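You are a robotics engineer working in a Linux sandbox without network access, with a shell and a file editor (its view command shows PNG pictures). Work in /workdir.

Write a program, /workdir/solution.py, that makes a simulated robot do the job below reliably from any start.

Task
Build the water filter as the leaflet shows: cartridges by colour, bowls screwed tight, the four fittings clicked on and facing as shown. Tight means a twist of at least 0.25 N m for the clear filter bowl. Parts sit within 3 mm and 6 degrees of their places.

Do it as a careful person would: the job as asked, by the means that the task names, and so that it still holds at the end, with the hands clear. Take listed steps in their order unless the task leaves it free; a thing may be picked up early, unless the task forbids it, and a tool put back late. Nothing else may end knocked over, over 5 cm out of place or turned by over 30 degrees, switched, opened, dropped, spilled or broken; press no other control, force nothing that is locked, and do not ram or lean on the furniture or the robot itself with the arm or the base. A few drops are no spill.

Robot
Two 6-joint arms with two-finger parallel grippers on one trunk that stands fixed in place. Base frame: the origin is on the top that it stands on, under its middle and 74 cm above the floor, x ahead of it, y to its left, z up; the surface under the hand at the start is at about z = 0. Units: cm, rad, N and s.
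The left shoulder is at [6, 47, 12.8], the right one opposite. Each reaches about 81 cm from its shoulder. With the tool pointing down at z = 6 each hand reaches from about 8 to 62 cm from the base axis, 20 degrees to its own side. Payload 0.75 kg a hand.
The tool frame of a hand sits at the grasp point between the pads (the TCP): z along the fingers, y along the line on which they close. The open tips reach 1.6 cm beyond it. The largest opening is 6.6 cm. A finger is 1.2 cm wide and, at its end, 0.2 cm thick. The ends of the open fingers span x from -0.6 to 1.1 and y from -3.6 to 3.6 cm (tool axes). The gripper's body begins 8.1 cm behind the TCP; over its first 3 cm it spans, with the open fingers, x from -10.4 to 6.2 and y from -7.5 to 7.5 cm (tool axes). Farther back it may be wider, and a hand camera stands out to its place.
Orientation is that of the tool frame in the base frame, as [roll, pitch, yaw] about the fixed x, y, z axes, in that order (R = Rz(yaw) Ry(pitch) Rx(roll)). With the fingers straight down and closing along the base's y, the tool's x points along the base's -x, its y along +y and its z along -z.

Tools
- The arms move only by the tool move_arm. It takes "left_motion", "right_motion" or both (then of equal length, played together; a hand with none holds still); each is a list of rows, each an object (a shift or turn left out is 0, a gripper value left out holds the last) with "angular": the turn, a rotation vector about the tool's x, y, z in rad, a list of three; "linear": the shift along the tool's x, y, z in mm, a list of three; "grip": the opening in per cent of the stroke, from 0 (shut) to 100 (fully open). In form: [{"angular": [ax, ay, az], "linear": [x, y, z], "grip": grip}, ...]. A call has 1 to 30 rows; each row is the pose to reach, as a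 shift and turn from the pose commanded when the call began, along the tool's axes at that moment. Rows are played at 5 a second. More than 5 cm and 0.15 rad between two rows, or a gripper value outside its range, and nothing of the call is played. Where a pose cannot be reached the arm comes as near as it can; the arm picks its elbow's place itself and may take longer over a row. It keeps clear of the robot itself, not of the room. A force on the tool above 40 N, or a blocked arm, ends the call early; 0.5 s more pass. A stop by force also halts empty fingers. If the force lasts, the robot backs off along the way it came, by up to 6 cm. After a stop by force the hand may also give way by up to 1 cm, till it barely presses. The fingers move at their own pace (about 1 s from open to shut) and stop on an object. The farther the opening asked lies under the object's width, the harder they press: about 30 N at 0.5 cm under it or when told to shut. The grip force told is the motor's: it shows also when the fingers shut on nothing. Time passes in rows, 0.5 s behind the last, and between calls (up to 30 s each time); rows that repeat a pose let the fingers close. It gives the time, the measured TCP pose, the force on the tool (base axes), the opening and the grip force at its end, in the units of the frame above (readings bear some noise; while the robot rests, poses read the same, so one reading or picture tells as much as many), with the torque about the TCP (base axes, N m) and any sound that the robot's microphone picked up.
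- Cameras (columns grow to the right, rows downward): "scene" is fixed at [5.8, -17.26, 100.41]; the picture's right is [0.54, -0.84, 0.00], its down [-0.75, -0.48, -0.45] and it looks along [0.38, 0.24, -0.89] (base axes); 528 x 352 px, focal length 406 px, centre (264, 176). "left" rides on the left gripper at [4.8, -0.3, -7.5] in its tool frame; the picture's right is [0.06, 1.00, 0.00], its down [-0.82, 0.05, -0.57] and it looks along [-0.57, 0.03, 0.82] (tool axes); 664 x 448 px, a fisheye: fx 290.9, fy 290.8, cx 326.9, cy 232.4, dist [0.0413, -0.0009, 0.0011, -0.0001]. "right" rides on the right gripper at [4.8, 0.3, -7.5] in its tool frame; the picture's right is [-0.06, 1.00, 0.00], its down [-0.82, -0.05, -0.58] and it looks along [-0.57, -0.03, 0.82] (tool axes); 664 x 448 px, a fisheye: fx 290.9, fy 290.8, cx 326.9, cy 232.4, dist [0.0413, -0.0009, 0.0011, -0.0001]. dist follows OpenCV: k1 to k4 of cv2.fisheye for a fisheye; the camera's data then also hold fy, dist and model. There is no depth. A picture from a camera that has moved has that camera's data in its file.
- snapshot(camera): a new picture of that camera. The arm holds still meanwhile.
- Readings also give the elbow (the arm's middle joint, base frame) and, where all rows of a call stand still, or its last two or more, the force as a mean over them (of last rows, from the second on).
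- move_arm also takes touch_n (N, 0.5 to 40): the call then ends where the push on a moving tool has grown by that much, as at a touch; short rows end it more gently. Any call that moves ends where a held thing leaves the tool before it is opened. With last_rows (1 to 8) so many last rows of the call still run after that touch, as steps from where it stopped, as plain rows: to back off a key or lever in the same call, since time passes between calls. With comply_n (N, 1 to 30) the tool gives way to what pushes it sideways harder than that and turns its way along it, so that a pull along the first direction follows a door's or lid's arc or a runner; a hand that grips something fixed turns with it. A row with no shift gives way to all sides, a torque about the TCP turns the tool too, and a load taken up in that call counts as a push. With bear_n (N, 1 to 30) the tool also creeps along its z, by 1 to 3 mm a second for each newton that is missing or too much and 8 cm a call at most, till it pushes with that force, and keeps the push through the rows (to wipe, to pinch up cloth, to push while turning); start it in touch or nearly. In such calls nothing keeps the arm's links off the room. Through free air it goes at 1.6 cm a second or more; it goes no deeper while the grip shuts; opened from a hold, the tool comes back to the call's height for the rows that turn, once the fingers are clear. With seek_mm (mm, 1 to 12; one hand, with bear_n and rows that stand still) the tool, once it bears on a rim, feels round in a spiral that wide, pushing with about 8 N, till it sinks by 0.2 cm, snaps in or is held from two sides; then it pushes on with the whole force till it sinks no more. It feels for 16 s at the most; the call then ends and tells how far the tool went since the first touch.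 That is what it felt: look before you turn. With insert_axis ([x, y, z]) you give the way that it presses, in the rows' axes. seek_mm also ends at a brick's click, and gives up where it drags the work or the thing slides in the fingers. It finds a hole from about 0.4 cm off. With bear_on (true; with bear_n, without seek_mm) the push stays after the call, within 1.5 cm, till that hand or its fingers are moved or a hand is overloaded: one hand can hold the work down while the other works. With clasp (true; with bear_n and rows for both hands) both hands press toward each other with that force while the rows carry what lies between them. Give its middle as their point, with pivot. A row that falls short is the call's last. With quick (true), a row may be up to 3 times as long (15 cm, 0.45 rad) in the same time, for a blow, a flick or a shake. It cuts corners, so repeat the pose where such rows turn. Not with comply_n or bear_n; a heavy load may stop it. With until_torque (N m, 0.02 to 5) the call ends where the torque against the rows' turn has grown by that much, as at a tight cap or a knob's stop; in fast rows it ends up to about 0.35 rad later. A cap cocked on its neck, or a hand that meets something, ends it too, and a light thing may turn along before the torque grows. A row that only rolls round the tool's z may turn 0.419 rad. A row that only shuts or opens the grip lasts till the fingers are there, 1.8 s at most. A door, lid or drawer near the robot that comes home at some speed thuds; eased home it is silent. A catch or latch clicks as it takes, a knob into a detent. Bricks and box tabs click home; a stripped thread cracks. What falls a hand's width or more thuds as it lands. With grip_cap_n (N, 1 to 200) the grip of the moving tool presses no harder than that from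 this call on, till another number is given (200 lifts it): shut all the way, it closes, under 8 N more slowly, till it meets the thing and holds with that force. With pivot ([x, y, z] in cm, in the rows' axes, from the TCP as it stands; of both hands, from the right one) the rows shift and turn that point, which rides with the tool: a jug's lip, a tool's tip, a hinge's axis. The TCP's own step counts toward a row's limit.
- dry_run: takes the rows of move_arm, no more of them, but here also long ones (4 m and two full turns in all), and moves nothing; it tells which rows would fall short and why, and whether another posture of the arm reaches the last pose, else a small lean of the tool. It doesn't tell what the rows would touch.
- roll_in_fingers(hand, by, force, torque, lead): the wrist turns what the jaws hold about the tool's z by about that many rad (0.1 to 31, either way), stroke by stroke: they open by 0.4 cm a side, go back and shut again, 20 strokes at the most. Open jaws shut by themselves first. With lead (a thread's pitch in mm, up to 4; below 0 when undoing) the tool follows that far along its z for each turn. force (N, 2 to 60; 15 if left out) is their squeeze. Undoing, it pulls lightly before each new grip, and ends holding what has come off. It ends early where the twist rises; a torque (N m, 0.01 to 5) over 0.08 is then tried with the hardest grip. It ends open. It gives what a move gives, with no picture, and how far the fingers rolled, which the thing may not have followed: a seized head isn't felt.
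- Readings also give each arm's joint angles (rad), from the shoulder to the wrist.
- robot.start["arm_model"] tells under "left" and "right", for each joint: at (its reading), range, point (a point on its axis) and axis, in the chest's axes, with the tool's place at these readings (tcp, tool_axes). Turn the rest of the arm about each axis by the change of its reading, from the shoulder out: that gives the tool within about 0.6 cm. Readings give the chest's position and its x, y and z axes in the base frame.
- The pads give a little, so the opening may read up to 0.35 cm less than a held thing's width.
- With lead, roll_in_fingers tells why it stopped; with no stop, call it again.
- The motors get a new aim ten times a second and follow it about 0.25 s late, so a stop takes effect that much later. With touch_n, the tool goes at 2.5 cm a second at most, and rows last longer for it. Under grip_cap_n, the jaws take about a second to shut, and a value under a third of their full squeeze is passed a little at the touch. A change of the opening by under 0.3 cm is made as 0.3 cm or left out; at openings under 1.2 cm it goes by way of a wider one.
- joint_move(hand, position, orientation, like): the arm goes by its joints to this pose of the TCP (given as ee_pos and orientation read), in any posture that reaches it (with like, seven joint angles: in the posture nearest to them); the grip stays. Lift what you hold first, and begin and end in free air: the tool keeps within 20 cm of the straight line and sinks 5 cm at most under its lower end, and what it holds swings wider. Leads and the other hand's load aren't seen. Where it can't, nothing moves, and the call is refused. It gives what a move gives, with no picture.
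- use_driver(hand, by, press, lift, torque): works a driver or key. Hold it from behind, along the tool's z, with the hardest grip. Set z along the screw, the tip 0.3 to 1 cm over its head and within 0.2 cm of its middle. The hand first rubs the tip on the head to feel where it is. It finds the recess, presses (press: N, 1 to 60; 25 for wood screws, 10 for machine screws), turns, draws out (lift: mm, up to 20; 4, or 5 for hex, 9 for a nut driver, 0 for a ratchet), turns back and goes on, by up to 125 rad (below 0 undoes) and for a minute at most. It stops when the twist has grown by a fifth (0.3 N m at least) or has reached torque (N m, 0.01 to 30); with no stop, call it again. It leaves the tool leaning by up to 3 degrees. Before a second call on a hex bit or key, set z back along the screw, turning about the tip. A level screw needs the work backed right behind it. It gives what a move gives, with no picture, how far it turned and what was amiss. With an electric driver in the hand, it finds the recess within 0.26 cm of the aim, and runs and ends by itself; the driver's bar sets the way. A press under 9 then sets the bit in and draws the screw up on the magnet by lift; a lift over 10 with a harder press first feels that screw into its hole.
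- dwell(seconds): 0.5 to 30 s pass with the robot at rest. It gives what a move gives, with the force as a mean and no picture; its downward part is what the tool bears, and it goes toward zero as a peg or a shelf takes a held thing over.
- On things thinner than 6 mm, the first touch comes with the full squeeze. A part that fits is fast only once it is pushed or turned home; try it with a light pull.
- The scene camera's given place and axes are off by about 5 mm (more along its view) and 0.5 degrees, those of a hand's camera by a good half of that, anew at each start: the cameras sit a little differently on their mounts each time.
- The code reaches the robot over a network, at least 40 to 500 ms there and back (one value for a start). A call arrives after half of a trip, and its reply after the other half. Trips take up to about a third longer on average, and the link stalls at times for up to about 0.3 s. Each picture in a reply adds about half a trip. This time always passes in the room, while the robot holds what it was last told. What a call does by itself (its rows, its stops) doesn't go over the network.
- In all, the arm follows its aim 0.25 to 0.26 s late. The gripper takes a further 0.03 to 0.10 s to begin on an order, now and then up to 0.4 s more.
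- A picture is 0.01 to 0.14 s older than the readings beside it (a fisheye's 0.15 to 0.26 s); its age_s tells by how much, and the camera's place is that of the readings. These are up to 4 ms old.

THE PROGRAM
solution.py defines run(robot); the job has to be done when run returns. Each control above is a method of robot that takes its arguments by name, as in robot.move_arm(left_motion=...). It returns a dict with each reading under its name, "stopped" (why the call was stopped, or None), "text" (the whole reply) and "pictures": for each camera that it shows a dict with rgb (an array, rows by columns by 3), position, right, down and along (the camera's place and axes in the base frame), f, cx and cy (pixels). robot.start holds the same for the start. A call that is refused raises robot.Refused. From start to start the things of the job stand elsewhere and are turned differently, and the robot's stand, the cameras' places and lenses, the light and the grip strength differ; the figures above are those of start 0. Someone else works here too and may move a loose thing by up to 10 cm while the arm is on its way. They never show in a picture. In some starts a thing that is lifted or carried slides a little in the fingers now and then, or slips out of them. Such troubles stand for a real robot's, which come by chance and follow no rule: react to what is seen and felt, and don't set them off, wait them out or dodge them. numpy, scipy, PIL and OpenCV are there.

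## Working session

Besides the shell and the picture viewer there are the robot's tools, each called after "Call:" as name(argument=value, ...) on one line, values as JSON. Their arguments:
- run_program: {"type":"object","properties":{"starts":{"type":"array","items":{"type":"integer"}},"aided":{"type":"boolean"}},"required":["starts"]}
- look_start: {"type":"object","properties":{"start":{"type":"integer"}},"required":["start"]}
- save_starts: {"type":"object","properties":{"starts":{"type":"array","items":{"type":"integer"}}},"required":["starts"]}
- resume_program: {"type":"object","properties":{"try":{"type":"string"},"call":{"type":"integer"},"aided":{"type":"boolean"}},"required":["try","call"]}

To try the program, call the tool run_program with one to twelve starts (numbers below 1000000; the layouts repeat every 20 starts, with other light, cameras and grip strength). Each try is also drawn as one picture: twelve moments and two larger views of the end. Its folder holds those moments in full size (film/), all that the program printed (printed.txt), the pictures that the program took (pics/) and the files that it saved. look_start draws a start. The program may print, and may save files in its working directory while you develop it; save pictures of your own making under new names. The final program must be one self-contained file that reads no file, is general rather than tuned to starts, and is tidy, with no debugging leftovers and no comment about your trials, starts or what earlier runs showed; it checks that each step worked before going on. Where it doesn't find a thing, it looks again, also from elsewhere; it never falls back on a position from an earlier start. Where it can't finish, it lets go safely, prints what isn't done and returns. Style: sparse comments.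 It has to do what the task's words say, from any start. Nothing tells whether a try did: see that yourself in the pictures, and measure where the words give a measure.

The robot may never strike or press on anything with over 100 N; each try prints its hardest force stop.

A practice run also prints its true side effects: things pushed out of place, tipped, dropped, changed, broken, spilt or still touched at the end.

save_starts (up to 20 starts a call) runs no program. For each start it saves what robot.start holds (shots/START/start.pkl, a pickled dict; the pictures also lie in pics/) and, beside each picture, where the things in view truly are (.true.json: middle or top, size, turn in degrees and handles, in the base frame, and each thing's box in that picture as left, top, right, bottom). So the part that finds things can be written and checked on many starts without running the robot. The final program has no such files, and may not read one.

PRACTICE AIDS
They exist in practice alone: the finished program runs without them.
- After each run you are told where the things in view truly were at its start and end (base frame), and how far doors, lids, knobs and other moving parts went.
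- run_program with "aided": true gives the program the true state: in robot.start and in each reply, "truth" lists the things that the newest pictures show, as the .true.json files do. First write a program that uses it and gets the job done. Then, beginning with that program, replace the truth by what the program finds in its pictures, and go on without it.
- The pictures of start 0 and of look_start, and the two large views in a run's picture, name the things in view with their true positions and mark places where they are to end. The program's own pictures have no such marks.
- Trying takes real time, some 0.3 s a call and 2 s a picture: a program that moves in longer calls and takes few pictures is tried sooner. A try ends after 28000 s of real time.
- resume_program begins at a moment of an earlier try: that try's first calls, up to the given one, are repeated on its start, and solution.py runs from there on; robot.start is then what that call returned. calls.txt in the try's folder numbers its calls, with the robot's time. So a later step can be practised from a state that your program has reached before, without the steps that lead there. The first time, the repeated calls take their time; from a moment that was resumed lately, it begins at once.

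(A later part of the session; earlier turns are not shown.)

```bash
cd /workdir; cat src/e_arm.py src/f_bench.py
```

```text
MAT = 1.0

# Joint friction: how far each joint trails its aim, and the least step worth breaking it loose for.
TRAIL = np.array([2.2, 5.0, 6.5, 2.5, 5.5, 3.5]) * 1e-3
LEAST = np.array([0.6, 1.0, 1.0, 1.5, 1.5, 3.0]) * 1e-3
STIFFNESS = np.array([300, 240, 350, 80, 130, 80]) * 100  # N cm per rad


class Trouble(Exception):
    """A step didn't go as it should."""


class Lost(Trouble):
    """A part isn't where it should be."""


class Refused(Trouble):
    """The robot would not make a move."""


class Arm:
    """One arm. Poses of its hand are those of the real fingers, not of the readings."""

    def __init__(self, robot, side, errors):
        self.robot, self.side, self.sign = robot, side, 1 if side == 'left' else -1
        self.chain, self.x, self.snapped = Chain(robot.start, side), errors, False
        self.take(robot.start)
        self.aim, self.aim_known = self.q, False
        self.bias = np.zeros((2, 6))
        self.told_mount = inv(self.chain.pose(self.q)) @ View(robot.start['pictures'][side]).read
        self.mount, self.mount_share = self.told_mount, 0
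        self.width, self.held, self.grasp, self.hold = STROKE, None, None, None
        self.looked_from = np.zeros(3)

    def take(self, reply):
        def read(name):
            return np.array(reply[f'{self.side}_{name}'], float)

        tool = frame(read('ee_pos'), Rotation.from_euler('xyz', read('orientation')).as_matrix())
        self.q = self.chain.solve(tool, read('joint angles')[JOINTS])[0]
        self.opening, self.force, self.torque = float(read('opening')), read('wrist_force'), read('torque')
        self.reply, self.stopped = reply, reply.get('stopped') or ''
        self.snapped |= 'snap' in reply.get('text', '')

    def camera(self, q, x=None):
        x = self.x if x is None else x
        return twist(x[6:12], self.chain.shoulder) @ self.chain.pose(q + x[:6]) @ self.told_mount @ twist(x[12:18] + x[18:])

    def hand(self):
        return self.camera(self.q) @ inv(self.mount)

    def joints(self, hand, q):
        """The readings at which the hand has a pose, and by how much that is out of reach."""
        x = self.x
        tool = inv(twist(x[6:12], self.chain.shoulder)) @ hand @ self.mount @ inv(self.told_mount @ twist(x[12:18] + x[18:]))
        true, miss = self.chain.solve(tool, q + x[:6])
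        return true - x[:6], miss

    def outward(self, point):
        """The heading from the shoulder to a point."""
        to = point - self.chain.shoulder
        return float(np.degrees(np.arctan2(to[1], to[0])))

    def roll(self, hand):
        return (heading_of(hand) - self.outward(hand[:3, 3]) + 180) % 360 - 180

    def reaches(self, hand, bend=0.6):
        to = hand[:3, 3] - 20 * hand[:3, 2] - self.chain.shoulder
        if not 17 < norm(to) < 60:
            return False
        waist = np.pi / 2 + self.sign * np.arctan2(to[1], to[0])
        q, miss = self.joints(hand, np.array([waist, 0.3, 1.3, 0, 1.2, -np.radians(self.roll(hand))]))
        return miss < 0.05 and q[2] > bend and np.all((q > self.chain.range[:, 0] + 0.1) & (q < self.chain.range[:, 1] - 0.1))

    def lag(self, q, way):
        """Where the joints come to rest, relative to their aims, after moving in the given ways."""
        load = self.chain.load(q)[0]
        middle, trail = self.bias.mean(0), TRAIL + (self.bias[0] - self.bias[1]) / 2
        middle[1:3] += 3.1e-3 * load + 3e-3, 6e-3
        trail[1] += 2.05e-3 * abs(load)
        return middle - way * trail

    def call(self, control, **how):
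        """Runs a control that leaves the motors' aim unknown."""
        try:
            self.take(getattr(self.robot, control)(**how))
        except self.robot.Refused as refusal:
            raise Refused(f'a move was refused ({refusal})')
        self.aim, self.aim_known = self.q - self.lag(self.q, 0), False
        if self.held and ('left the tool' in self.stopped or self.opening < min(self.grasp.width - 0.45, 0.7 * self.grasp.width)):
            thing = self.let_go()
            raise Lost(f'the {thing.kind.name} left the fingers')
        return self.reply

    def let_go(self):
        thing, self.held = self.held, None
        thing.place(self.hand() @ self.hold)
        return thing

    def send(self, aims, **how):
        """Plays joint aims; tells whether all were played."""
        poses = [self.chain.pose(self.aim)]
        for aim in aims:
            last, step = poses[-1], gap(poses[-1], self.chain.pose(aim))
            parts = int(max(norm(step[:3]) / 4.8, norm(step[3:]) / 0.145)) + 1
            poses += [twist(step * (k + 1) / parts, last[:3, 3]) @ last for k in range(parts)]
        for first in range(0, len(poses) - 1, 30):
            steps = [inv(poses[first]) @ T for T in poses[first + 1:first + 31]]
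            rows = [{'linear': (10 * T[:3, 3]).tolist(), 'angular': turn_of(T[:3, :3]).tolist(),
                     'grip': 100 * self.width / STROKE} for T in steps]
            known = self.aim_known
            reply = self.call('move_arm', **{self.side + '_motion': rows}, **how)
            if reply['stopped'] or 'out of reach' in reply['text'] or 'bear_n' in how:
                return False
            self.aim, self.aim_known = aims[-1], known
        return True

    def jump(self, aim):
        """In free air: sets the motors' aim outright."""
        T = self.chain.pose(aim)
        try:
            self.call('joint_move', hand=self.side, position=T[:3, 3].tolist(), like=np.insert(aim, 2, 0).tolist(),
                      orientation=Rotation.from_matrix(T[:3, :3]).as_euler('xyz').tolist())
        except Refused:
            self.send([aim] * 2)
        else:
            self.aim, self.aim_known = aim, True
        if self.stopped:
            self.aim, self.aim_known = self.q - self.lag(self.q, 0), False
            raise Trouble(f'the {self.side} hand met something')

    def learn(self, goal, way, gain):
        off = gain * np.clip(self.q - goal, -0.012, 0.012) * (np.abs(way) == 1)
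        self.bias += off * np.array([1 - 0.5 * way, 1 + 0.5 * way])

    def course(self, hands):
        """The aims that lead the hand through poses against the joints' friction; where and how the joints arrive."""
        q, way, aims = self.q, np.zeros(6), []
        for hand in hands:
            goal, miss = self.joints(hand, q)
            if miss > 0.5:
                raise Trouble(f'the {self.side} arm cannot reach {hand[:3, 3].round()}')
            way, q = np.clip(way + (goal - q) / (2 * LEAST), -1, 1), goal
            aims.append(q - self.lag(q, way))
        return aims, q, way

    def follow(self, hands, free=True, **how):
        aims, q, way = self.course(hands)
        done = self.send(aims + aims[-1:] * 2 + [q - self.lag(q, 0)], **how)
        if done and free:
            self.learn(q, way, 0.1)
        return done

    def give(self, q, force, torque=0.0):
        """How far the joints yield when the hand pushes straight down and twists about the upright."""
        return self.chain.jacobian(q)[1].T @ np.r_[-force * Z, 100 * torque * Z] / STIFFNESS

    def press(self, goal, force):
        """Pushes straight down toward a pose, up to a force, and eases off again."""
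        start = self.hand()
        shares = np.linspace(0, 1, 9)[1:]
        aims, q, _ = self.course([twist(gap(start, goal) * s, start[:3, 3]) @ start for s in shares])
        give, rest = self.give(q, force), q - self.lag(q, 0)
        rising = [aim + s * give for aim, s in zip(aims, shares)]
        return self.send(rising + rising[-1:] * 3 + [rest + give / 2, rest])

    def move(self, *goals, step=2.0, **how):
        """Moves in straight lines, easing in and out."""
        hands = [self.hand()]
        for goal in goals:
            start, way = hands[-1], gap(hands[-1], goal)
            rows = max(norm(way[:3]) / step, norm(way[3:]) / 0.09)
            shares = np.linspace(0, 1, int(1.25 * rows) + 2)[1:]
            shares -= 0.08 * np.sin(2 * np.pi * shares)
            hands += [twist(way * s, start[:3, 3]) @ start for s in shares]
        return self.follow(hands[1:], **how)

    def settle(self, goal, within, point=(0, 0, 0), tries=4):
        """In free air: nudges the hand till a point that rides with it is where the goal puts it."""
        for nudges in range(tries + 1):
            hand = self.hand()
            off = carry(goal, point) - carry(hand, point)
            there = norm(off[:2]) < within * (1 + nudges / 4) and abs(off[2]) < 0.1 + within and norm(gap(hand, goal)[3:]) < 0.02
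            if there or nudges == tries:
                break
            q = self.joints(goal, self.q)[0]
            way = np.sign(q - self.q) * (np.abs(q - self.q) > LEAST)
            self.jump(q - self.lag(q, way))
            self.learn(q, way, 0.2)
        if nudges:
            self.jump(self.q - self.lag(self.q, 0))
        return there

    def regain(self):
        if not self.aim_known:
            self.jump(self.aim)

    def relax(self):
        self.send([self.q - self.lag(self.q, 0)] * 2)

    def grip(self, width, force=200):
        self.width = float(np.clip(width, 0, STROKE))
        self.send([self.aim] * 3, grip_cap_n=force)

    def look(self):
        view = View(self.robot.snapshot(camera=self.side)['pictures'][self.side])
        self.q = view.q = self.chain.solve(view.read @ inv(self.told_mount), self.q)[0]
        view.arm, view.fingers = self, fingers(self.opening)
        return view

    def find_fingers(self, view):
        """Measures where the camera sits on the hand."""
        spread = np.array([0.3, 0.3, 0.35, 0.005, 0.005, 0.005])
        fit = Fit(view, view.fingers, lambda x: twist(x * spread) @ inv(self.told_mount), 6, lambda T: [])
        if fit.share > max(self.mount_share, 0.8):
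            self.mount, self.mount_share = inv(fit.place(fit.x)), fit.share
KIT = {RING: 3, PLUG: 3, CARTRIDGES['yellow']: 1, CARTRIDGES['green']: 1, LEVER: 1, BOWL: 3,
       CARTRIDGES['dark']: 1, GAUGE: 1, ELBOW: 1, SPOUT: 1}

# What pictures teach of each arm: its joints' offsets, the place of its root, the place of its camera,
# and an error that holds only near one pose. Then the base's x, y and yaw.
ARM_SPREAD = np.r_[0.02, 0.012, 0.01, 0.05, 0.035, 0.05, np.repeat([0.5, 0.008, 0.3, 0.006, 0.04, 0.0025], 3)]
SPREAD = np.r_[ARM_SPREAD, ARM_SPREAD, 2.0, 2.0, 0.06]
CREEP, SHOVE = np.array([0.015, 0.015, 0.0004]), np.array([1.2, 1.2, 0.1])  # how the base may have moved
STANDING = np.array([0.5, 0.5, 0.2, 0.008, 0.008, 0.1])
FALLEN = np.array([0.5, 0.5, 0.5, 0.15, 0.15, 0.2])


class Thing:
    """A part: loose at `pose` in the robot's frame, or fitted at `seat` in the base's."""

    def __init__(self, kind, pose, spread):
        self.kind, self.seat, self.lost, self.fast, self.moves = kind, None, False, False, 0
        self.place(pose, spread)

    def place(self, pose, spread=0.4 * STANDING):
        self.pose, self.doubt = pose, np.diag(spread ** 2)

    def middle(self):
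        return carry(self.pose, self.kind.middle)


def posts_of(posts, T):
    """Upright cylinders round a part that stands or lies at T: x, y, top, radius."""
    slant = np.sqrt(max(0, 1 - T[2, 2] ** 2))
    return np.vstack([np.c_[carry(T, np.c_[posts[:, :2], share * posts[:, 3]]) + slant * posts[:, 2:3] * Z, posts[:, 2]]
                      for share in ((1,) if T[2, 2] > 0.98 else (0.15, 0.5, 0.85))])


class Bench:
    """Keeps track of what stands where."""

    def __init__(self, robot):
        self.robot, self.things, self.stands = robot, [], np.zeros((0, 4))
        self.x, self.doubt, self.landmarks = np.zeros(len(SPREAD)), np.diag(SPREAD ** 2), list(BASE.pieces)
        self.left, self.right = self.arms = [Arm(robot, side, self.x[self.share(side)]) for side in ('left', 'right')]

    def share(self, side):
        first = len(ARM_SPREAD) * (side == 'right')
        return slice(first, first + len(ARM_SPREAD))

    def base(self, x=None):
        x = self.x if x is None else x
        return upright((x[-3], x[-2], MAT), x[-1])

    def fix(self, thing, seat):
        """Counts a part as fitted; the opaque ones help to keep the base in sight."""
        thing.seat = seat
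        if thing.kind in (*CARTRIDGES.values(), PLUG):
            self.landmarks += [Solid(carry(seat, p.points), p.colour, p.weight) for p in thing.kind.pieces]

    def standing(self, skip=None):
        """The base and the parts that aren't in a hand, with their poses."""
        base, away = self.base(), (skip, self.left.held, self.right.held)
        return [(BASE, base)] + [(t.kind, t.pose if t.seat is None else base @ t.seat)
                                 for t in self.things if t not in away and not t.lost]

    def posts(self, skip=None):
        return np.vstack([posts_of(kind.posts, T) for kind, T in self.standing(skip)])

    def room(self, points, posts):
        """How far each point is from the things that stand about."""
        beside = np.linalg.norm(points[:, None, :2] - posts[:, :2], axis=2) - posts[:, 3]
        above = points[:, None, 2] - posts[:, 2]
        return np.where((beside > 0) & (above > 0), np.hypot(beside, above), np.maximum(beside, above)).min(1)

    def floor(self, points, posts):
        """The height of what lies under each point."""
        over = np.linalg.norm(points[:, None, :2] - posts[:, :2], axis=2) < posts[:, 3] + 0.1
        return np.where(over, posts[:, 2], MAT).max(1)

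    def scene(self, view, standing, camera=None):
        """The fingers, what they hold and things that stand about, in the frame of a hand's camera."""
        arm = view.arm
        back = inv(arm.camera(view.q) if camera is None else camera)
        held = [(arm.held.kind.pieces, inv(arm.mount) @ arm.hold)] if arm.held else []
        return [(view.fingers, inv(arm.mount))] + [(kind.pieces, back @ T) for kind, T in standing] + held

    def track(self, view):
        """Improves what is known of the arm and of the base's place; tells whether the base was seen."""
        arm, mine = view.arm, self.share(view.arm.side)
        here, keep = arm.camera(view.q)[:3, 3], np.ones(len(self.x))
        keep[mine][18:], arm.looked_from = np.exp(-0.1 - norm(here - arm.looked_from) / 8), here
        self.x *= keep
        self.doubt = keep[:, None] * self.doubt * keep + np.diag((1 - keep ** 2) * SPREAD ** 2)
        others = [(kind, T) for kind, T in self.standing()[1:]]

        def sight(x):
            return inv(arm.camera(view.q, x[mine])) @ self.base(x)

        guess = sight(self.x)
        J = np.array([gap(guess, sight(self.x + 1e-4 * d)) for d in np.eye(len(self.x))]).T / 1e-4
        best = None
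        for moved in (CREEP, SHOVE):
            doubt = self.doubt + np.diag(np.r_[np.zeros(len(self.x) - 3), moved ** 2])
            root = np.linalg.cholesky(J @ doubt @ J.T)
            fit = Fit(view, self.landmarks, lambda z: twist(root @ z, guess[:3, 3]) @ guess, 6,
                      lambda T: self.scene(view, others, self.base() @ inv(T)))
            if best is None or fit.share > max(best[0].share + 0.15, 0.7) and fit.count > 60:
                best = fit, doubt, doubt @ J.T @ np.linalg.inv(root).T
            if fit.share > 0.75 or fit.edges.weight.sum() < 50:
                break
        fit, self.doubt, gain = best
        seen = fit.share > 0.6 and fit.count > 15
        if seen:
            self.x += gain @ fit.x
            self.doubt = self.doubt - gain @ (np.eye(6) - fit.cov) @ gain.T
        return seen

    def measure(self, view, thing, pose, doubt):
        """Fits a part near a pose. The fit holds the pose that it found, and the doubt that is left."""
        back, others = inv(view.arm.camera(view.q)), self.scene(view, self.standing(thing))
        root, middle = np.linalg.cholesky(doubt), carry(pose, thing.kind.middle)
        fit = Fit(view, thing.kind.pieces, lambda x: back @ twist(root @ x, middle) @ pose, 6, lambda T: others)
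        fit.pose, fit.doubt = twist(root @ fit.x, middle) @ pose, root @ fit.cov @ root.T
        return fit

    def see(self, view, thing, slack, poses=None):
        """Looks for a part where it was, or at the best of some poses; tells whether it is there."""
        doubt = thing.doubt + np.diag(np.r_[slack, slack, 0.08, 0.004, 0.004, 0.01] ** 2)
        fit = max((self.measure(view, thing, pose, doubt) for pose in poses or [thing.pose]), key=lambda f: f.share * f.count)
        seen = fit.share > thing.kind.clarity and fit.count > 20
        if seen:
            thing.pose, thing.doubt = fit.pose, fit.doubt
        return seen

    def see_held(self, view):
        """Measures how the part sits in the fingers; tells whether it was seen."""
        arm = view.arm
        pieces, others = arm.grasp.pieces or arm.held.kind.pieces, self.scene(view, self.standing())[:-1]
        fits = []
        for spread in (0.25, 0.8):
            play = spread * arm.grasp.play
            fit = Fit(view, pieces, lambda x: inv(arm.mount) @ twist(x * play) @ arm.hold, 6, lambda T: others)
            fits.append((fit.share - 0.1 * len(fits), fit.count, twist(fit.x * play) @ arm.hold))
            if fit.share > 0.7 and fit.count > 15:
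                break
        share, count, hold = max(fits, key=lambda f: f[0])
        seen = share > 0.5 and count > 15
        if seen:
            arm.hold = hold
        return seen

    def search(self, view, thing, cells, spread):
        """The best fits of a part in the cells of a level grid, leaving out those on other parts."""
        kind, camera = thing.kind, view.arm.camera(view.q)
        taken = np.array([carry(T, k.middle) for k, T in self.standing(thing)])

        def vacant(pose):
            return np.linalg.norm(taken - carry(pose, kind.middle), axis=1).min() > 1.8

        found = scan(view, camera, kind.pieces, cells, 5.0, self.scene(view, [])[:1])
        poses = [pose for score, pose in found[:40] if score > 0.25 and vacant(pose)]
        fits = [self.measure(view, thing, pose, np.diag(spread ** 2)) for pose in poses[:8]]
        return sorted((f for f in fits if f.share > kind.clarity + 0.11 and f.count > 25 and vacant(f.pose)),
                      key=lambda f: -f.share * np.sqrt(f.count))

    def grid(self, middle, radius):
        """Spots on the mat and on the base round a point."""
        spots = np.array([[x, y, 0] for x in range(-35, 36, 5) for y in range(-35, 36, 5)], float)
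        spots = spots[np.linalg.norm(spots, axis=1) < radius] + [*middle[:2], MAT]
        local = np.abs(carry(inv(self.base()), spots))
        return spots + SLAB * Z * ((local[:, :1] < 6.4) & (local[:, 1:2] < 13.8))

    def missing(self, kind):
        return KIT[kind] - sum(t.kind is kind for t in self.things)

    def collect(self, view):
        """Looks all over a picture for the parts of the kit that haven't been found."""
        spots = self.grid(view.arm.camera(view.q)[:3, 3], 33)
        for kind in filter(self.missing, KIT):
            free = spots[self.room(spots * [1, 1, 0] + MAT * Z, self.posts()) > -1.5] * [1, 1, 0] + MAT * Z
            cells = [upright(p, self.x[-1]) @ kind.rest for p in free]
            for fit in self.search(view, Thing(kind, frame(), STANDING), cells, STANDING):
                if self.missing(kind) and self.room(fit.pose[None, :3, 3], self.posts())[0] > 1.2:
                    self.things.append(Thing(kind, fit.pose, 0.5 * STANDING))
                    stand = posts_of(kind.stand, upright((*fit.pose[:2, 3], MAT), self.x[-1]))
                    self.stands = np.vstack([self.stands, stand])
```

```bash
cd /workdir; cat src/g_job.py src/h_hands.py src/i_job.py
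```

```text
HIGH = 17.5


def pose(p, heading=0.0, lean=0.0):
    return frame(p, pointing(np.radians(heading), np.radians(lean)))


def raised(T, by):
    return frame(Z * by) @ T


class Scout(Bench):
    """Moves the hands about and finds the things."""

    def park(self, arm):
        goal = pose((24, 36 * arm.sign, 25), -20 * arm.sign)
        if norm(gap(arm.hand(), goal)[:3]) > 4:
            self.travel(arm, goal)

    def make_way(self, arm):
        self.park(self.right if arm is self.left else self.left)

    def lowest(self, arm, hand):
        """The lowest point of the hand and its load."""
        low = min(hand[2, 3] - 1.7, carry(hand, HOUSING)[:, 2].min())
        return min(low, arm.held.kind.heights(hand @ arm.hold)[0] - 0.3) if arm.held else low

    def within_reach(self, arm, hand):
        """The pose, drawn toward the shoulder as far as it has to be."""
        for _ in range(30):
            if arm.reaches(hand, 0.5):
                break
            to = unit((arm.chain.shoulder - hand[:3, 3] + 20 * hand[:3, 2]) * [1, 1, 0])
            hand = frame(to if norm(hand[:2, 3] - arm.chain.shoulder[:2]) > 35 else -to) @ hand
        return hand

    def travel(self, arm, goal):
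        """Goes to a pose over the top of all that stands in between."""
        start = arm.hand()
        way = gap(start, goal)
        line = start[:3, 3] + np.linspace(0, 1, 20)[:, None] * way[:3]
        tops = [kind.heights(T)[1] for kind, T in self.standing()
                if np.linalg.norm(line[:, :2] - T[:2, 3], axis=1).min() < (18 if kind is BASE else 11)]
        unknown = not self.things or any(thing.lost for thing in self.things)
        clear = HIGH - 1.7 if unknown else max(tops, default=MAT) + 2.0
        up, down = (raised(T, max(0, clear - self.lowest(arm, T))) for T in (start, goal))
        if up[2, 3] > start[2, 3] + 0.5:
            arm.move(self.within_reach(arm, up))
        arm.regain()
        stops = [self.within_reach(arm, down)] if down[2, 3] > goal[2, 3] + 0.1 else []
        if abs(arm.roll(goal) - arm.roll(start)) > 120:
            middle = (up[:3, 3] + down[:3, 3]) / 2
            heading = arm.outward(middle) + (arm.roll(goal) + arm.roll(start)) / 2
            stops.insert(0, self.within_reach(arm, pose(middle, heading)))
        if not arm.move(*stops, goal):
            raise Trouble(f'the {arm.side} arm was stopped on its way')

    def look(self, arm, hand=None):
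        """Takes a picture, from a pose if one is given, and keeps track of the base with it."""
        if hand is not None:
            self.travel(arm, self.within_reach(arm, hand))
        view = arm.look()
        view.tracked = self.track(view)
        return view

    def visit(self, arm, x, y, z, heading, lean):
        """Looks from a pose that is given for the left hand, relative to the base."""
        view = self.look(arm, self.base() @ pose((x, y * arm.sign, z), heading * arm.sign, lean))
        arm.find_fingers(view)
        return view

    def find_base(self):
        view = View(self.robot.snapshot(camera='scene')['pictures']['scene'])
        cells = [upright((x, y, MAT), yaw) for x in range(15, 66, 10) for y in range(-30, 31, 10) for yaw in np.linspace(-0.6, 0.6, 13)]
        for _, guess in scan(view, view.read, BASE.pieces, cells, 10, [])[:4]:
            self.x[-3:] = *guess[:2, 3], turn_of(guess[:3, :3])[2]
            if self.visit(self.left, -1, 8, 18, 0, 0).tracked:
                return
        raise Trouble('the base was not found')

    def calibrate(self, arm):
        places = ((-1, 8, 18, 0, 0), (2, 6, 17, -50, 5), (2, -2, 17, -55, 35), (-2, 8, 17, -95, 15), (-9, 4, 17, 20, 20))
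        for _ in range(2):
            if sum(self.visit(arm, *place).tracked for place in places) > 3 and arm.mount_share:
                return
        raise Trouble(f'the {arm.side} camera could not be calibrated')

    def survey(self, arm, places):
        for view in [self.visit(arm, *place) for place in places]:
            self.collect(view)

    def prepare(self):
        for arm in self.arms:
            self.park(arm)
        self.find_base()
        for arm in self.arms:
            self.calibrate(arm)
            self.survey(arm, ((-11, 4, 18, 0, 0), (-11, 24, 18, 0, 0), (1, 26, 18, 0, 0)))
            self.park(arm)
        for arm in self.arms:
            if any(map(self.missing, KIT)):
                self.survey(arm, ((-8, 10, 16, -40, 0), (-4, 20, 16, -40, 0), (-7, 32, 16, 30, 0), (-14, 22, 16, 20, 10)))
                self.park(arm)

    def refind(self, thing):
        """Looks round the place where a part was last seen, however it may lie, and then at it from another side."""
        kind, last = thing.kind, thing.middle()
        for x, y, heading in ((0, 0, 0), (0, 0, 50), (-9, 0, 0), (0, 12, 0), (0, -12, 0), (7, 0, -30),
                              (-10, 14, 0), (-10, -14, 0), (0, 26, 0), (0, -26, 0), (-20, 0, 0)):
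            spot = np.r_[last[:2] + (x, y), HIGH]
            arm = min(self.arms, key=lambda a: norm(a.chain.shoulder - spot))
            self.make_way(arm)
            arm.width = STROKE
            view = self.look(arm, pose(spot, -heading * arm.sign))
            cells = [kind.laid(R, p) for p in self.grid(spot, 13) for R in kind.falls()]
            kept = [upright(p, self.x[-1]) @ kind.rest for p in self.grid(spot, 13)]
            fits = self.search(view, thing, kept, STANDING)[:1] + self.search(view, thing, cells, FALLEN)[:2]
            for fit in sorted(fits, key=lambda f: -f.share):
                thing.pose, thing.doubt = fit.pose, fit.doubt
                turned = heading_of(arm.hand()) - 60 * np.sign(arm.roll(arm.hand()))
                aside = pose(np.r_[thing.middle()[:2], HIGH], turned) @ frame(4 * X)
                if self.see(self.look(arm, aside), thing, 0.15):
                    thing.lost = False
                    return
        raise Trouble(f'the {kind.name} was not found again')
class Hands(Scout):
    """Takes parts up and carries them."""

    def grasp(self, kind, T, heading, lean):
        """The hand's pose on a part that stands at T. One that faces somewhere sets the heading itself."""
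        R = pointing(np.radians(heading), np.radians(lean))
        if kind.faces:
            R = T[:3, :3] @ (pointing(np.pi, -np.radians(lean)) if kind.behind else pointing(0, np.radians(lean)))
        depth = 1.55 - (kind.dip - 0.5 * np.sin(np.radians(lean))) / np.cos(np.radians(lean))
        depth = max(depth, 0.3)
        return frame(carry(T, kind.grasp) - R @ [0.25 + 0.13 * depth, -kind.wall, depth], R)

    def strain(self, arm, hand, rise, thing):
        """How awkward it is to hold a part at a pose and to lift it from there."""
        wrist = hand[:3, 3] - 20 * hand[:3, 2] - arm.chain.shoulder
        far, near = max(norm(wrist), norm(wrist + Z * rise)), norm(wrist[:2])
        opening = min(STROKE, thing.kind.width + 1.6)
        jaws = np.vstack([(points + Y * opening / 2) * [1, side, 1] for points, _ in FINGER for side in (1, -1)])
        points = carry(hand, np.vstack([jaws[jaws[:, 2] < 0], HOUSING]))
        behind = 15 - carry(inv(arm.base()), points)[:, 0].max()
        room = min(self.room(arm, points, thing).min(), points[:, 2].min() - MAT, behind)
        if far > 59 or near < 14 or room < 0.2 or abs(arm.roll(hand)) > 165:
            return np.inf
        return max(0, far - 53) ** 2 / 5 + max(0, 24 - near) / 3 + 2 * max(0, 1.8 - room) ** 2

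    def plan(self, thing, seat, rise, most=100):
        """The arm, the lean of its hand, and the headings at which to take a part and to put it on a seat."""
        kind, options = thing.kind, []
        for arm in self.arms:
            goal, yaw = arm.base() @ seat, np.degrees(arm.x[17])
            for lean in range(0, kind.lean + 1, 5):
                def best(T, headings, rise, bent):
                    return min((self.strain(arm, self.grasp(kind, T, h, lean), rise, thing) + abs(h - yaw) / bent, h)
                               for h in headings)

                if kind.faces:
                    take, put = best(thing.pose, [yaw], 4, 60), best(goal, [yaw], rise, 60)
                else:
                    take = best(thing.pose, yaw + np.arange(-80, 81, 10), 4, 30)
                    put = best(goal, yaw - arm.sign * np.arange(-10, 81, 5), rise, 60)
                options.append((take[0] + put[0] + abs(lean - 5) / 10, len(options), arm, lean, take[1], put[1]))
        cost, _, *choice = min(options)
        return choice if cost < most else None

    def pick(self, arm, thing, heading, lean):
        kind = thing.kind

        def goal():
            return self.grasp(kind, thing.pose, heading, lean)

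        over = kind.top - kind.grasp[2] + kind.dip + 1.0
        self.make_way(arm)
        arm.width = min(STROKE, kind.width + 1.8)
        self.travel(arm, raised(goal(), over))
        for height, spread in ((over, 0.8), (0.45, 0.25)):
            if height < over:
                arm.move(raised(goal(), height), step=0.8)
            view = arm.look()
            self.see_base(view)
            if not self.see(view, thing, spread):
                raise Lost(f'the {kind.name} is not where it was')
            arm.settle(raised(goal(), height), 0.2, tries=2)
        arm.settle(goal(), 0.08, 1.0 * Z)
        arm.grip(0, kind.squeeze)
        if abs(arm.opening - kind.width + 0.1) > min(0.45, 0.5 * kind.width):
            arm.grip(arm.opening + 1.8)
            arm.move(raised(arm.hand(), over), step=0.8)
            raise Lost(f'the fingers missed the {kind.name}')
        arm.held, arm.hold = thing, self.pinched(kind, inv(arm.hand()) @ thing.pose)
        arm.move(raised(arm.hand(), 2.5), step=0.8)
        self.watch(arm)

    def pinched(self, kind, hold):
        """How a part sits in the hand once the pads have centred it."""
        point, axis = carry(hold, kind.grasp), hold[:3, 2]
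        return twist(np.r_[0, -kind.wall - point[1], 0, axis[1] * np.cross(Y, axis)], point) @ hold

    def watch(self, arm):
        """Looks at the base and at the part in the hand."""
        view = arm.look()
        self.see_base(view)
        if not (self.see_held(view) or self.see_held(view, 0.7)):
            raise Trouble(f'the {arm.held.kind.name} is not seen in the hand')

    def offset(self, arm, seat):
        """The pose of the held part relative to a seat."""
        return inv(arm.base() @ seat) @ arm.hand() @ arm.hold

    def centred(self, arm, seat, heading, height):
        """The hand's pose that holds its part straight over a seat."""
        seat = raised(arm.base() @ seat, height)
        hand = seat @ inv(arm.hold)
        if arm.held.kind.faces:
            return hand
        return twist(np.r_[0, 0, 0, 0, 0, np.radians(heading - heading_of(hand))], seat[:3, 3]) @ hand

    def align(self, arm, seat, heading, height, within):
        """Brings the held part over its seat by sight."""
        for _ in range(5):
            self.watch(arm)
            off = self.offset(arm, seat)[:3, 3] - height * Z
            close = norm(off[:2]) < 0.25 and abs(off[2]) < 0.5
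            if arm.settle(self.centred(arm, seat, heading, height), within, arm.hold[:3, 3]) and close:
                return
        raise Trouble(f'the {arm.held.kind.name} would not line up')

    def bring(self, thing, seat, choice, height):
        """Takes a part and carries it over a seat; gives the arm and its heading."""
        arm, lean, take, put = choice
        if arm.held is not thing:
            self.pick(arm, thing, take, lean)
        self.travel(arm, self.centred(arm, seat, put, height + 0.9))
        return arm, put

    def put_back(self, arm):
        """Sets the held part down where it was taken from."""
        place = arm.held.pose @ inv(arm.hold)
        if norm(gap(arm.hand(), place)[:3]) > 1.0:
            self.travel(arm, raised(place, 2.5))
            arm.settle(raised(place, 1.6), 0.08)
            arm.move(raised(place, 0.1), step=0.5, free=False)
        self.release(arm)

    def release(self, arm):
        thing, kind = arm.held, arm.held.kind
        thing.pose, arm.held = arm.hand() @ arm.hold, None
        arm.grip(kind.width + (0.9 if kind is RING else 1.6))
        arm.move(raised(arm.hand(), kind.top - kind.grasp[2] + kind.dip + 1.0), step=0.8)

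    def hand_over(self, thing):
        """Sets a part down in front of the base, where both hands reach it."""
        arm, kind = self.left, thing.kind
        spots = np.array([[x, y, 0] for x in np.arange(-13, -8, 0.25) for y in np.arange(-16, 16, 0.25)])
        places = carry(arm.base(), spots)
        room = self.room(arm, places, thing) - kind.posts[0, 2]
        far = np.max([np.linalg.norm(places - a.chain.shoulder, axis=1) for a in self.arms], axis=0)
        best = np.argmin(np.where(room > 0.4, far - 8 * np.minimum(room, 1.5), np.inf))
        spot = frame(spots[best])
        choice = room[best] > 0.4 and self.plan(thing, spot, 6)
        if not choice:
            raise Trouble(f'no hand can take the {kind.name} to its place')
        arm, heading = self.bring(thing, spot, choice, 5.5)
        self.align(arm, spot, heading, 5.5, 0.2)
        arm.move(self.centred(arm, spot, heading, 0.8), step=1.0)
        self.align(arm, spot, heading, 0.5, 0.15)
        arm.press(self.centred(arm, spot, heading, 0), 3)
        self.release(arm)
        self.park(arm)
        other = self.right if arm is self.left else self.left
        thing.pose, thing.relayed = other.base() @ inv(arm.base()) @ thing.pose, True
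SHIFTS = ((0, 0), (0, 0), (-0.2, 0), (0.2, 0), (0, 0.2), (0, -0.2), (-0.4, 0), (0.4, 0))
TIGHT = 0.4


class Job(Hands):
    """Builds the filter."""

    def seated(self, arm, thing, seat):
        """Looks whether a part that was let go sits on its seat; gives how it lies relative to it."""
        view = arm.look()
        self.see_base(view)
        thing.pose = arm.base() @ seat
        thing.pose, fit = self.measure(view, thing, 0.25, 0.08 if thing.kind is RING else 0.02)
        if fit.share < 0.5 or fit.count < 20:
            raise Lost(f'the {thing.kind.name} is not seen on its seat')
        return inv(arm.base() @ seat) @ thing.pose

    def lay_ring(self, thing, seat, choice):
        arm, heading = self.bring(thing, seat, choice, RING.mouth + 0.5)
        self.align(arm, seat, heading, RING.mouth + 0.5, 0.05)
        self.release(arm)
        for _ in range(2):
            if self.seated(arm, thing, seat)[2, 3] < 0.15:
                return
            self.push_ring(arm, seat, heading, choice[1])
        raise Trouble('the seal ring hangs on its socket')

    def push_ring(self, arm, seat, heading, lean):
        """Pushes a ring down round its socket with both fingertips."""
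        R, tip = pointing(np.radians(heading), np.radians(lean)), np.array([0.7, 0, 1.55])

        def straddling(height):
            return frame(carry(arm.base() @ seat, height * Z) - R @ tip, R)

        arm.width = 4.95
        arm.move(straddling(3.0))
        self.see_base(arm.look())
        arm.settle(straddling(2.2), 0.06, tip)
        arm.press(straddling(0.6), 4)
        arm.width = 5.6
        arm.move(straddling(4.0), step=0.8)

    def insert(self, arm, seat, heading):
        """Pushes the held part onto its seat. Where it stops on the rim, it is tried again a little to one side."""
        kind = arm.held.kind
        for shift in SHIFTS:
            aim = seat @ frame((*shift, 0))
            self.align(arm, aim, heading, kind.mouth + 0.5, 0.05)
            arm.snapped = False
            arm.move(self.centred(arm, aim, heading, kind.mouth - 0.6), step=0.4, free=False)
            if kind is PLUG or self.offset(arm, seat)[2, 3] < kind.mouth - 0.3:
                self.watch(arm)
                for force in kind.pushes:
                    height = self.offset(arm, seat)[2, 3]
                    arm.press(self.centred(arm, aim, heading, max(0, height - (0.9 if force < 10 else 0.4))), force)
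                    self.watch(arm)
                    if arm.snapped or self.offset(arm, seat)[2, 3] < 0.12 and force >= 20 and not kind.faces:
                        return
                if self.offset(arm, seat)[2, 3] < 0.5:
                    return
            arm.move(self.centred(arm, aim, heading, kind.mouth + 0.6), step=0.5, free=False)
        raise Trouble(f'the {kind.name} would not go on')

    def push_home(self, thing, seat, choice):
        kind = thing.kind
        arm, heading = self.bring(thing, seat, choice, kind.mouth + 0.5)
        self.insert(arm, seat, heading)
        self.release(arm)
        for pushes in range(3):
            high = self.seated(arm, thing, seat)[2, 3] > 0.2
            if arm.snapped if kind.faces else not high:
                return
            if pushes < 2 and kind is not SPOUT:
                self.press_top(arm, thing, seat, heading, choice[1])
        raise Trouble(f'the {kind.name} did not go home')

    def press_top(self, arm, thing, seat, heading, lean):
        R, tip = pointing(np.radians(heading), np.radians(lean)), np.array([0.8, 0, 1.55])

        def touching(height):
            return frame(carry(arm.base() @ seat, (thing.kind.top + height) * Z) - R @ tip, R)

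        arm.grip(0)
        arm.regain()
        arm.settle(touching(0.9), 0.08, tip)
        for force in (14, 22, 30):
            arm.press(touching(0.1), force)
            if arm.snapped:
                break
        arm.move(touching(1.5), step=0.8)
        arm.grip(STROKE)

    def sweep(self, arm, thing, seat, heading, lean):
        """The headings between which the hand can turn a bowl on its socket."""
        def easy(h):
            hand = self.grasp(BOWL, arm.base() @ seat, h, lean)
            return self.strain(arm, hand, 1.0, thing) < 4.5 and arm.reaches(hand)

        ends = []
        for way in (5, -5):
            end = heading
            while abs(end - heading) < 90 and easy(end + way):
                end += way
            ends.append(end)
        spare = max(0, ends[0] - ends[1] - 130) / 2
        return ends[0] - spare, ends[1] + spare

    def stroke(self, arm, seat, degrees):
        """Turns the held bowl clockwise about its axis; tells whether its twist stopped the hand."""
        start, axis = arm.hand(), carry(arm.base() @ seat, (0, 0, 0))
        angles = np.linspace(0, -np.radians(degrees), int(abs(degrees) / 5) + 2)[1:]
        aims, _, _ = arm.course([twist(np.r_[0, 0, 0, 0, 0, a], axis) @ start for a in angles])
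        arm.send([aim + arm.give(aim, 5) for aim in aims + aims[-1:]], until_torque=TIGHT)
        stopped = 'torque' in (arm.reply['stopped'] or '')
        arm.relax()
        return stopped

    def screw_bowl(self, thing, seat, choice):
        lean = choice[1]
        arm, heading = self.bring(thing, seat, choice, BOWL.mouth + 0.3)
        self.align(arm, seat, heading, BOWL.mouth + 0.3, 0.15)
        arm.move(self.centred(arm, seat, heading, 2.1), step=1.0)
        self.align(arm, seat, heading, 1.6, 0.05)
        for force in (2, 6):
            arm.press(self.centred(arm, seat, heading, 0.5), force)
            self.watch(arm)
        first, last = self.sweep(arm, thing, seat, heading, lean)
        stops, degrees = 0, max(heading - last, 10)
        for _ in range(int(1500 / (first - last)) + 3):
            stops = stops + 1 if self.stroke(arm, seat, degrees) else 0
            self.watch(arm)
            height = self.offset(arm, seat)[2, 3]
            if stops == 2:
                break
            bowl = thing.pose = raised(arm.base() @ seat, height)
            arm.held = None
            arm.grip(STROKE)
            arm.regain()
            now = heading_of(arm.hand())
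            arm.follow([self.grasp(BOWL, bowl, h, lean) for h in np.linspace(now, first, int(abs(first - now) / 7) + 2)])
            arm.grip(0)
            arm.held, arm.hold, degrees = thing, inv(arm.hand()) @ bowl, first - last
        self.release(arm)
        if stops < 2 or self.seated(arm, thing, seat)[2, 3] > 0.2:
            raise Trouble('the bowl did not screw tight')

    def loose(self, kind):
        """The loose part of a kind that stands nearest to the base."""
        parts = [t for t in self.things if t.kind is kind and t.seat is None]
        if not parts:
            raise Trouble(f'no {kind.name} was found')
        return min(parts, key=lambda t: norm(t.pose[:2, 3] - self.left.base()[:2, 3]))

    def fit(self, kind, seat):
        way = {RING: self.lay_ring, BOWL: self.screw_bowl}.get(kind, self.push_home)
        for _ in range(4):
            thing = self.loose(kind)
            try:
                choice = self.plan(thing, seat, kind.mouth + 0.8, 6 if kind is BOWL and not thing.relayed else 100)
                if not choice:
                    self.hand_over(thing)
                    continue
                way(thing, seat, choice)
                thing.seat = seat
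                return
            except Trouble as trouble:
                print(f'Trying again: {trouble}.')
                arm = min(self.arms, key=lambda a: norm(a.hand()[:2, 3] - thing.pose[:2, 3]) - 100 * (a.held is thing))
                if arm.held:
                    self.put_back(arm)
                if isinstance(trouble, Lost):
                    self.refind(arm, thing)
        raise Trouble(f'the {kind.name} could not be fitted')

    def to_do(self):
        return [step for step in STEPS if not any(t.kind is step[0] and t.seat is not None and np.allclose(t.seat, step[1]) for t in self.things)]

    def build(self):
        for kind, seat, _ in self.to_do():
            self.fit(kind, seat)

    def finish(self):
        for arm in self.arms:
            if arm.held:
                self.put_back(arm)
            self.park(arm)
        for kind, _, place in self.to_do():
            print(f'Not done: the {kind.name} on {place}.')


def run(robot):
    job = Job(robot)
    try:
        job.prepare()
        job.build()
    except Trouble as trouble:
        print(f'Stopped: {trouble}.')
    job.finish()
```

```bash
cd /workdir; for f in build harness full xl x_prep show ck; do echo "### $f"; cat dev/$f.py; done; cat dev/lg.sh
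```

```text
### build
"""build.py [dev scripts] [checkpoint.pkl]: joins src/*.py (and dev scripts) into solution.py"""
import sys, glob, base64, zlib, pickle
parts=[open(f).read().strip('\n') for f in sorted(glob.glob('/workdir/src/*.py'))]
for f in sys.argv[1:]:
    if f.endswith('.pkl'):
        parts.append('RESUME = %r'%base64.b64encode(zlib.compress(open(f,'rb').read())).decode()); print('resume at call',pickle.load(open(f,'rb'))['n'])
    else: parts.append(open(f).read().strip('\n'))
open('/workdir/solution.py','w').write('\n\n\n'.join(parts)+'\n')
compile(open('/workdir/solution.py').read(),'solution.py','exec')
### harness
import pickle, time, base64, zlib, traceback
np.set_printoptions(precision=2, suppress=True, linewidth=200)
class Spy:
    def __init__(s, robot, n=0):
        s.r, s.start, s.Refused, s.n, s.truth, s.out = robot, robot.start, robot.Refused, n, None, open('log.txt', 'w')
        s.clock = 0; s.snaps = 0
    def __getattr__(s, name):
        def f(**kw):
            t0 = time.time(); r = getattr(s.r, name)(**kw); s.n += 1; dt = f'[{time.time()-t0:.1f}s {r.get("clock", s.clock):.0f}]'
            s.clock = r.get('clock', s.clock)
            if r.get('truth'): s.truth = r['truth']
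            opts = {k: v for k, v in kw.items() if 'motion' not in k and k not in ('like', 'position', 'orientation')}
            side = kw.get('hand') or ('left' if 'left_motion' in kw else 'right')
            if name == 'snapshot': s.snaps += 1; log('  #', s.n, dt, 'snapshot', kw['camera'], s.snaps)
            else:
                extra = [l for l in r['text'].split('\n') if not l.startswith(('left_', 'right_', 'clock', 'chest', 'left joints', 'right joints'))]
                log('  #', s.n, dt, name, len(kw.get(side + '_motion', [])), opts or '', r.get(side + '_ee_pos'), 'F', r.get(side + '_wrist_force'), 'T', r.get(side + '_torque'), 'o', r.get(side + '_opening'), r.get(side + '_gripper_force'), r['stopped'] or '', ' | '.join(extra))
            return r
        return f
SPY = None
def log(*a):
    print(*a, file=SPY.out, flush=True)
def say(*a):
    log(*a); print(*a)
ALL = {k.name: k for k in KIT}
ARMF = ['q', 'aim', 'aim_known', 'bias', 'told_mount', 'mount', 'mount_share', 'x', 'doubt', 'width', 'hold', 'opening']
def state(job):
    return dict(n=SPY.n, model={k: SPY.start[k] for k in ('arm_model', 'chest position', 'chest axes')},
        things=[(t.kind.name, {k: v for k, v in vars(t).items() if k != 'kind'}) for t in job.things],
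        arms=[({k: getattr(a, k) for k in ARMF}, job.things.index(a.held) if a.held else None) for a in job.arms])
def mark(job, tag):
    pickle.dump(state(job), open(f'ck_{tag}.pkl', 'wb')); log('CHECKPOINT', tag, SPY.n, 'clock', SPY.clock)
def restore(robot, s):
    job = Job.__new__(Job); job.robot = robot; job.things = []
    for name, d in s['things']:
        t = Thing(ALL[name], None); vars(t).update(d); job.things.append(t)
    job.arms = []
    for side, (d, h) in zip(('left', 'right'), s['arms']):
        a = Arm.__new__(Arm); a.snapped = False; vars(a).update(d); a.robot, a.side, a.sign = robot, side, 1 if side == 'left' else -1
        a.chain = Chain(s['model'], side); a.held = None if h is None else job.things[h]; job.arms.append(a)
    job.left, job.right = job.arms
    return job
RESUME = None
JOB = None
def begin(robot):
    global SPY, JOB
    SPY = Spy(robot)
    if RESUME:
        s = pickle.loads(zlib.decompress(base64.b64decode(RESUME))); SPY.n = s['n']; SPY.start = {**robot.start, **s['model']}
        JOB = restore(SPY, s)
    else: JOB = Job(SPY)
    return JOB
_look = Arm.look
def look(self):
    v = _look(self); v.n = SPY.n; v.fits = []
    pickle.dump(dict(state=state(JOB), side=self.side, truth=SPY.truth, view={k: (x.astype(np.uint8) if k == 'rgb' else x) for k, x in vars(v).items() if k not in ('arm', 'fingers', 'slopes', 'fits')}), open(f'view_{v.n:04d}.pkl', 'wb'))
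    return v
Arm.look = look
_fit = Fit.__init__
def fit_init(self, view, pieces, *a, **k):
    _fit(self, view, pieces, *a, **k)
    name = next((kind.name for kind in [BASE, *KIT] if kind.pieces is pieces or kind.plain is pieces), 'fingers')
    if SPY: log('      fit', getattr(view, 'n', 0), name, f'{self.share:.2f} {self.count:.0f}', f'|x|={norm(self.x):.1f}', self.x if len(self.x) == 6 else '')
    if SPY and hasattr(view, 'fits') and len(self.good):
        view.fits.append((name, self.edges.pixels(self.place(self.x)), self.good)); pickle.dump(view.fits, open(f'fits_{view.n:04d}.pkl', 'wb'))
Fit.__init__ = fit_init
def truths(word=''):
    T = SPY.truth or []
    T = T['things'] if isinstance(T, dict) else T
    return [(t['name'], t['centre'], t['yaw'], t['tilt']) for t in T if word in t['name']]
### full
import os
def brief(a):
    if isinstance(a,Arm): return a.side
    if isinstance(a,Thing): return a.kind.name+str(a.pose[:3,3])
    if isinstance(a,Kind): return a.name
    if isinstance(a,np.ndarray): return str(a[:3,3] if a.shape==(4,4) else a)
    if isinstance(a,(list,tuple)): return '('+' '.join(brief(x) for x in a)+')'
    if isinstance(a,float): return f'{a:.2f}'
    return str(a) if not isinstance(a,View) else 'view'
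def traced(cls,name,loud=False):
    f=getattr(cls,name)
    def g(self,*a,**k):
        try: r=f(self,*a,**k)
        except Exception as e:
            if not getattr(e,'told',0): e.told=1; log(f'!! {SPY.n} {name}: {type(e).__name__} {e}')
            raise
        (say if loud else log)(f'{SPY.n} {name}',brief(a),'->',brief(r)); return r
    setattr(cls,name,g)
for _n in 'insert put_back press_top plan sweep stroke pick align release hand_over refind seated push_ring offset find_base calibrate survey fit travel watch'.split():
    if hasattr(Job,_n): traced(Job,_n)
traced(Arm,'press'); traced(Arm,'settle')
_jfit=Job.fit
def jfit(self,kind,seat,*a):
    mark(self,f'{SPY.n:04d}'); log('=====',kind.name,seat[:3,3]); return _jfit(self,kind,seat,*a)
Job.fit=jfit
_watch=Job.watch
def watch(self,arm,*a,**k):
    try: return _watch(self,arm,*a,**k)
    finally:
        if arm.held and SPY.truth:
            T=arm.hand()@arm.hold; log('   held',T[:3,3],'hold',arm.hold[:3,3],'tilt',round(tilt_of(T),1),'truth',mine(arm.held.kind.name.split()[-1],T))
Job.watch=watch
def run(robot):
    job=begin(robot); t0=time.time()
    try:
        if not RESUME: job.prepare()
        bad=[]
        for kind,seat,place in job.to_do():
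            if kind is PLUG and any(k in CARTRIDGES.values() and abs(y-seat[1,3])<1 for k,y in bad): continue
            try: job.fit(kind,seat)
            except Trouble as e:
                say('SKIP',SPY.n,kind.name,place,e); bad.append((kind,seat[1,3]))
                for arm in job.arms:
                    if arm.held: job.put_back(arm)
                for arm in job.arms: job.park(arm)
                SPY.snapshot(camera='scene'); log('TRUTH',truths())
    except Trouble as e: say('Stopped:',e)
    except Exception: say(traceback.format_exc()[-900:])
    mark(job,'end'); job.finish(); SPY.snapshot(camera='scene'); log('TRUTH',truths()); say('calls',SPY.n,'pics',SPY.snaps,'real',round(time.time()-t0))
### xl
def nearest(job,kind): return min((t for t in job.things if t.kind is kind and t.seat is None),key=lambda t:norm(t.pose[:2,3]-job.left.base()[:2,3]))
def mine(word,T): return min(truths(word),key=lambda t:norm(np.array(t[1][:2])-T[:2,3]),default=None)
def where(job,arm,seat,word,tag):
    v=arm.look(); job.see_base(v); job.see_held(v); T=inv(arm.base()@seat)@arm.hand()@arm.hold
    say(tag,T[:3,3],turn_of(T[:3,:3])[:2],arm.hold[:3,3],(mine(word,arm.hand()) or [0])[1:])
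### x_prep
def run(robot):
    job=begin(robot); t0=time.time(); c0=time.process_time()
    try: job.prepare()
    except Trouble as e: say('Stopped:',e)
    except Exception: say(traceback.format_exc()[-900:])
    mark(job,'end')
    say('missing',[k.name for k in KIT if job.missing(k)],'calls',SPY.n,'real',round(time.time()-t0),'cpu',round(time.process_time()-c0),'t0',round(t0)%100000)
### show
import sys; sys.path.insert(0,'/workdir/dev')
from vis import *
import os
exec(open('/workdir/dev/harness.py').read().split('_look = Arm.look')[0])
def rundir(r): return sorted(glob.glob(f'/workdir/runs/{int(r):03d}_*'))[0] if str(r).isdigit() else '/workdir/runs/'+r
def load(r,n):
    d=pickle.load(open(f'{rundir(r)}/view_{n:04d}.pkl','rb')); job=restore(None,d['state']); v=View.__new__(View); vars(v).update(d['view'])
    v.rgb=v.rgb.astype(np.float32); v.slopes={}; v.arm=getattr(job,d['side']); v.fingers=fingers(v.arm.opening); v.truth=d['truth']
    return job,v
def numbers(r): return [int(f[-8:-4]) for f in sorted(glob.glob(f'{rundir(r)}/view_*.pkl'))]
def picture(r,n,scale=1.0,crop=None,dots=True,gamma=0.8):
    d=pickle.load(open(f'{rundir(r)}/view_{n:04d}.pkl','rb')); im=(255*(d['view']['rgb']/255)**gamma).astype(np.uint8)
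    im=cv2.resize(im,None,fx=scale,fy=scale,interpolation=cv2.INTER_CUBIC if scale>1 else cv2.INTER_AREA); f=f'{rundir(r)}/fits_{n:04d}.pkl'
    if dots and os.path.exists(f):
        for name,uv,good in pickle.load(open(f,'rb')):
            for u,g in zip(uv,good): cv2.circle(im,tuple(np.round(((u+.5)*scale-.5)*8).astype(int)),6,(0,255,0) if g else (255,0,255),-1,cv2.LINE_AA,3)
    im=im[::-1,::-1]
    if crop: im=im[int(crop[1]*scale):int(crop[3]*scale),int(crop[0]*scale):int(crop[2]*scale)]
    im=np.ascontiguousarray(im); cv2.putText(im,str(n),(3,14),0,0.5,(255,255,0),1); return im
if __name__=='__main__':
    import argparse
    p=argparse.ArgumentParser(); p.add_argument('run'); p.add_argument('n',nargs='*',type=int); p.add_argument('-s',type=float,default=0.8); p.add_argument('-c',type=int,default=3); p.add_argument('--crop',type=int,nargs=4); p.add_argument('-p',action='store_true'); p.add_argument('-o',default='a')
    a=p.parse_args(); N=numbers(a.run)
    ns=[n if n in N else min(N,key=lambda m:abs(m-n)) for n in a.n] or N
    mont([picture(a.run,n,a.s,a.crop,not a.p) for n in ns],f'/workdir/v/{a.o}.png',cols=min(a.c,len(ns)))
### ck
"""ck.py RUN CALL: checkpoint from a saved view -> /tmp/ck.pkl"""
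import sys,glob,pickle
d=sorted(glob.glob(f'/workdir/runs/{int(sys.argv[1]):03d}_*'))[0]
pickle.dump(pickle.load(open(f'{d}/view_{int(sys.argv[2]):04d}.pkl','rb'))['state'],open('/tmp/ck.pkl','wb'))
#!/bin/bash
# lg.sh RUN_start FROM TO [width]: compact log between two calls
awk -v a=$2 -v b=$3 '/^  # /{n=$2} n>=a && n<=b' /workdir/runs/$1/log.txt | sed -E "s/\[[0-9.]+s ([0-9]+)\]/t\1/; s/; the commanded.*//; s/stops so far.*//; s/0 \{'hand': '(left|right)'\}/\1/; s/ +/ /g; s/\[ /[/g" | cut -c1-${4:-170}
```

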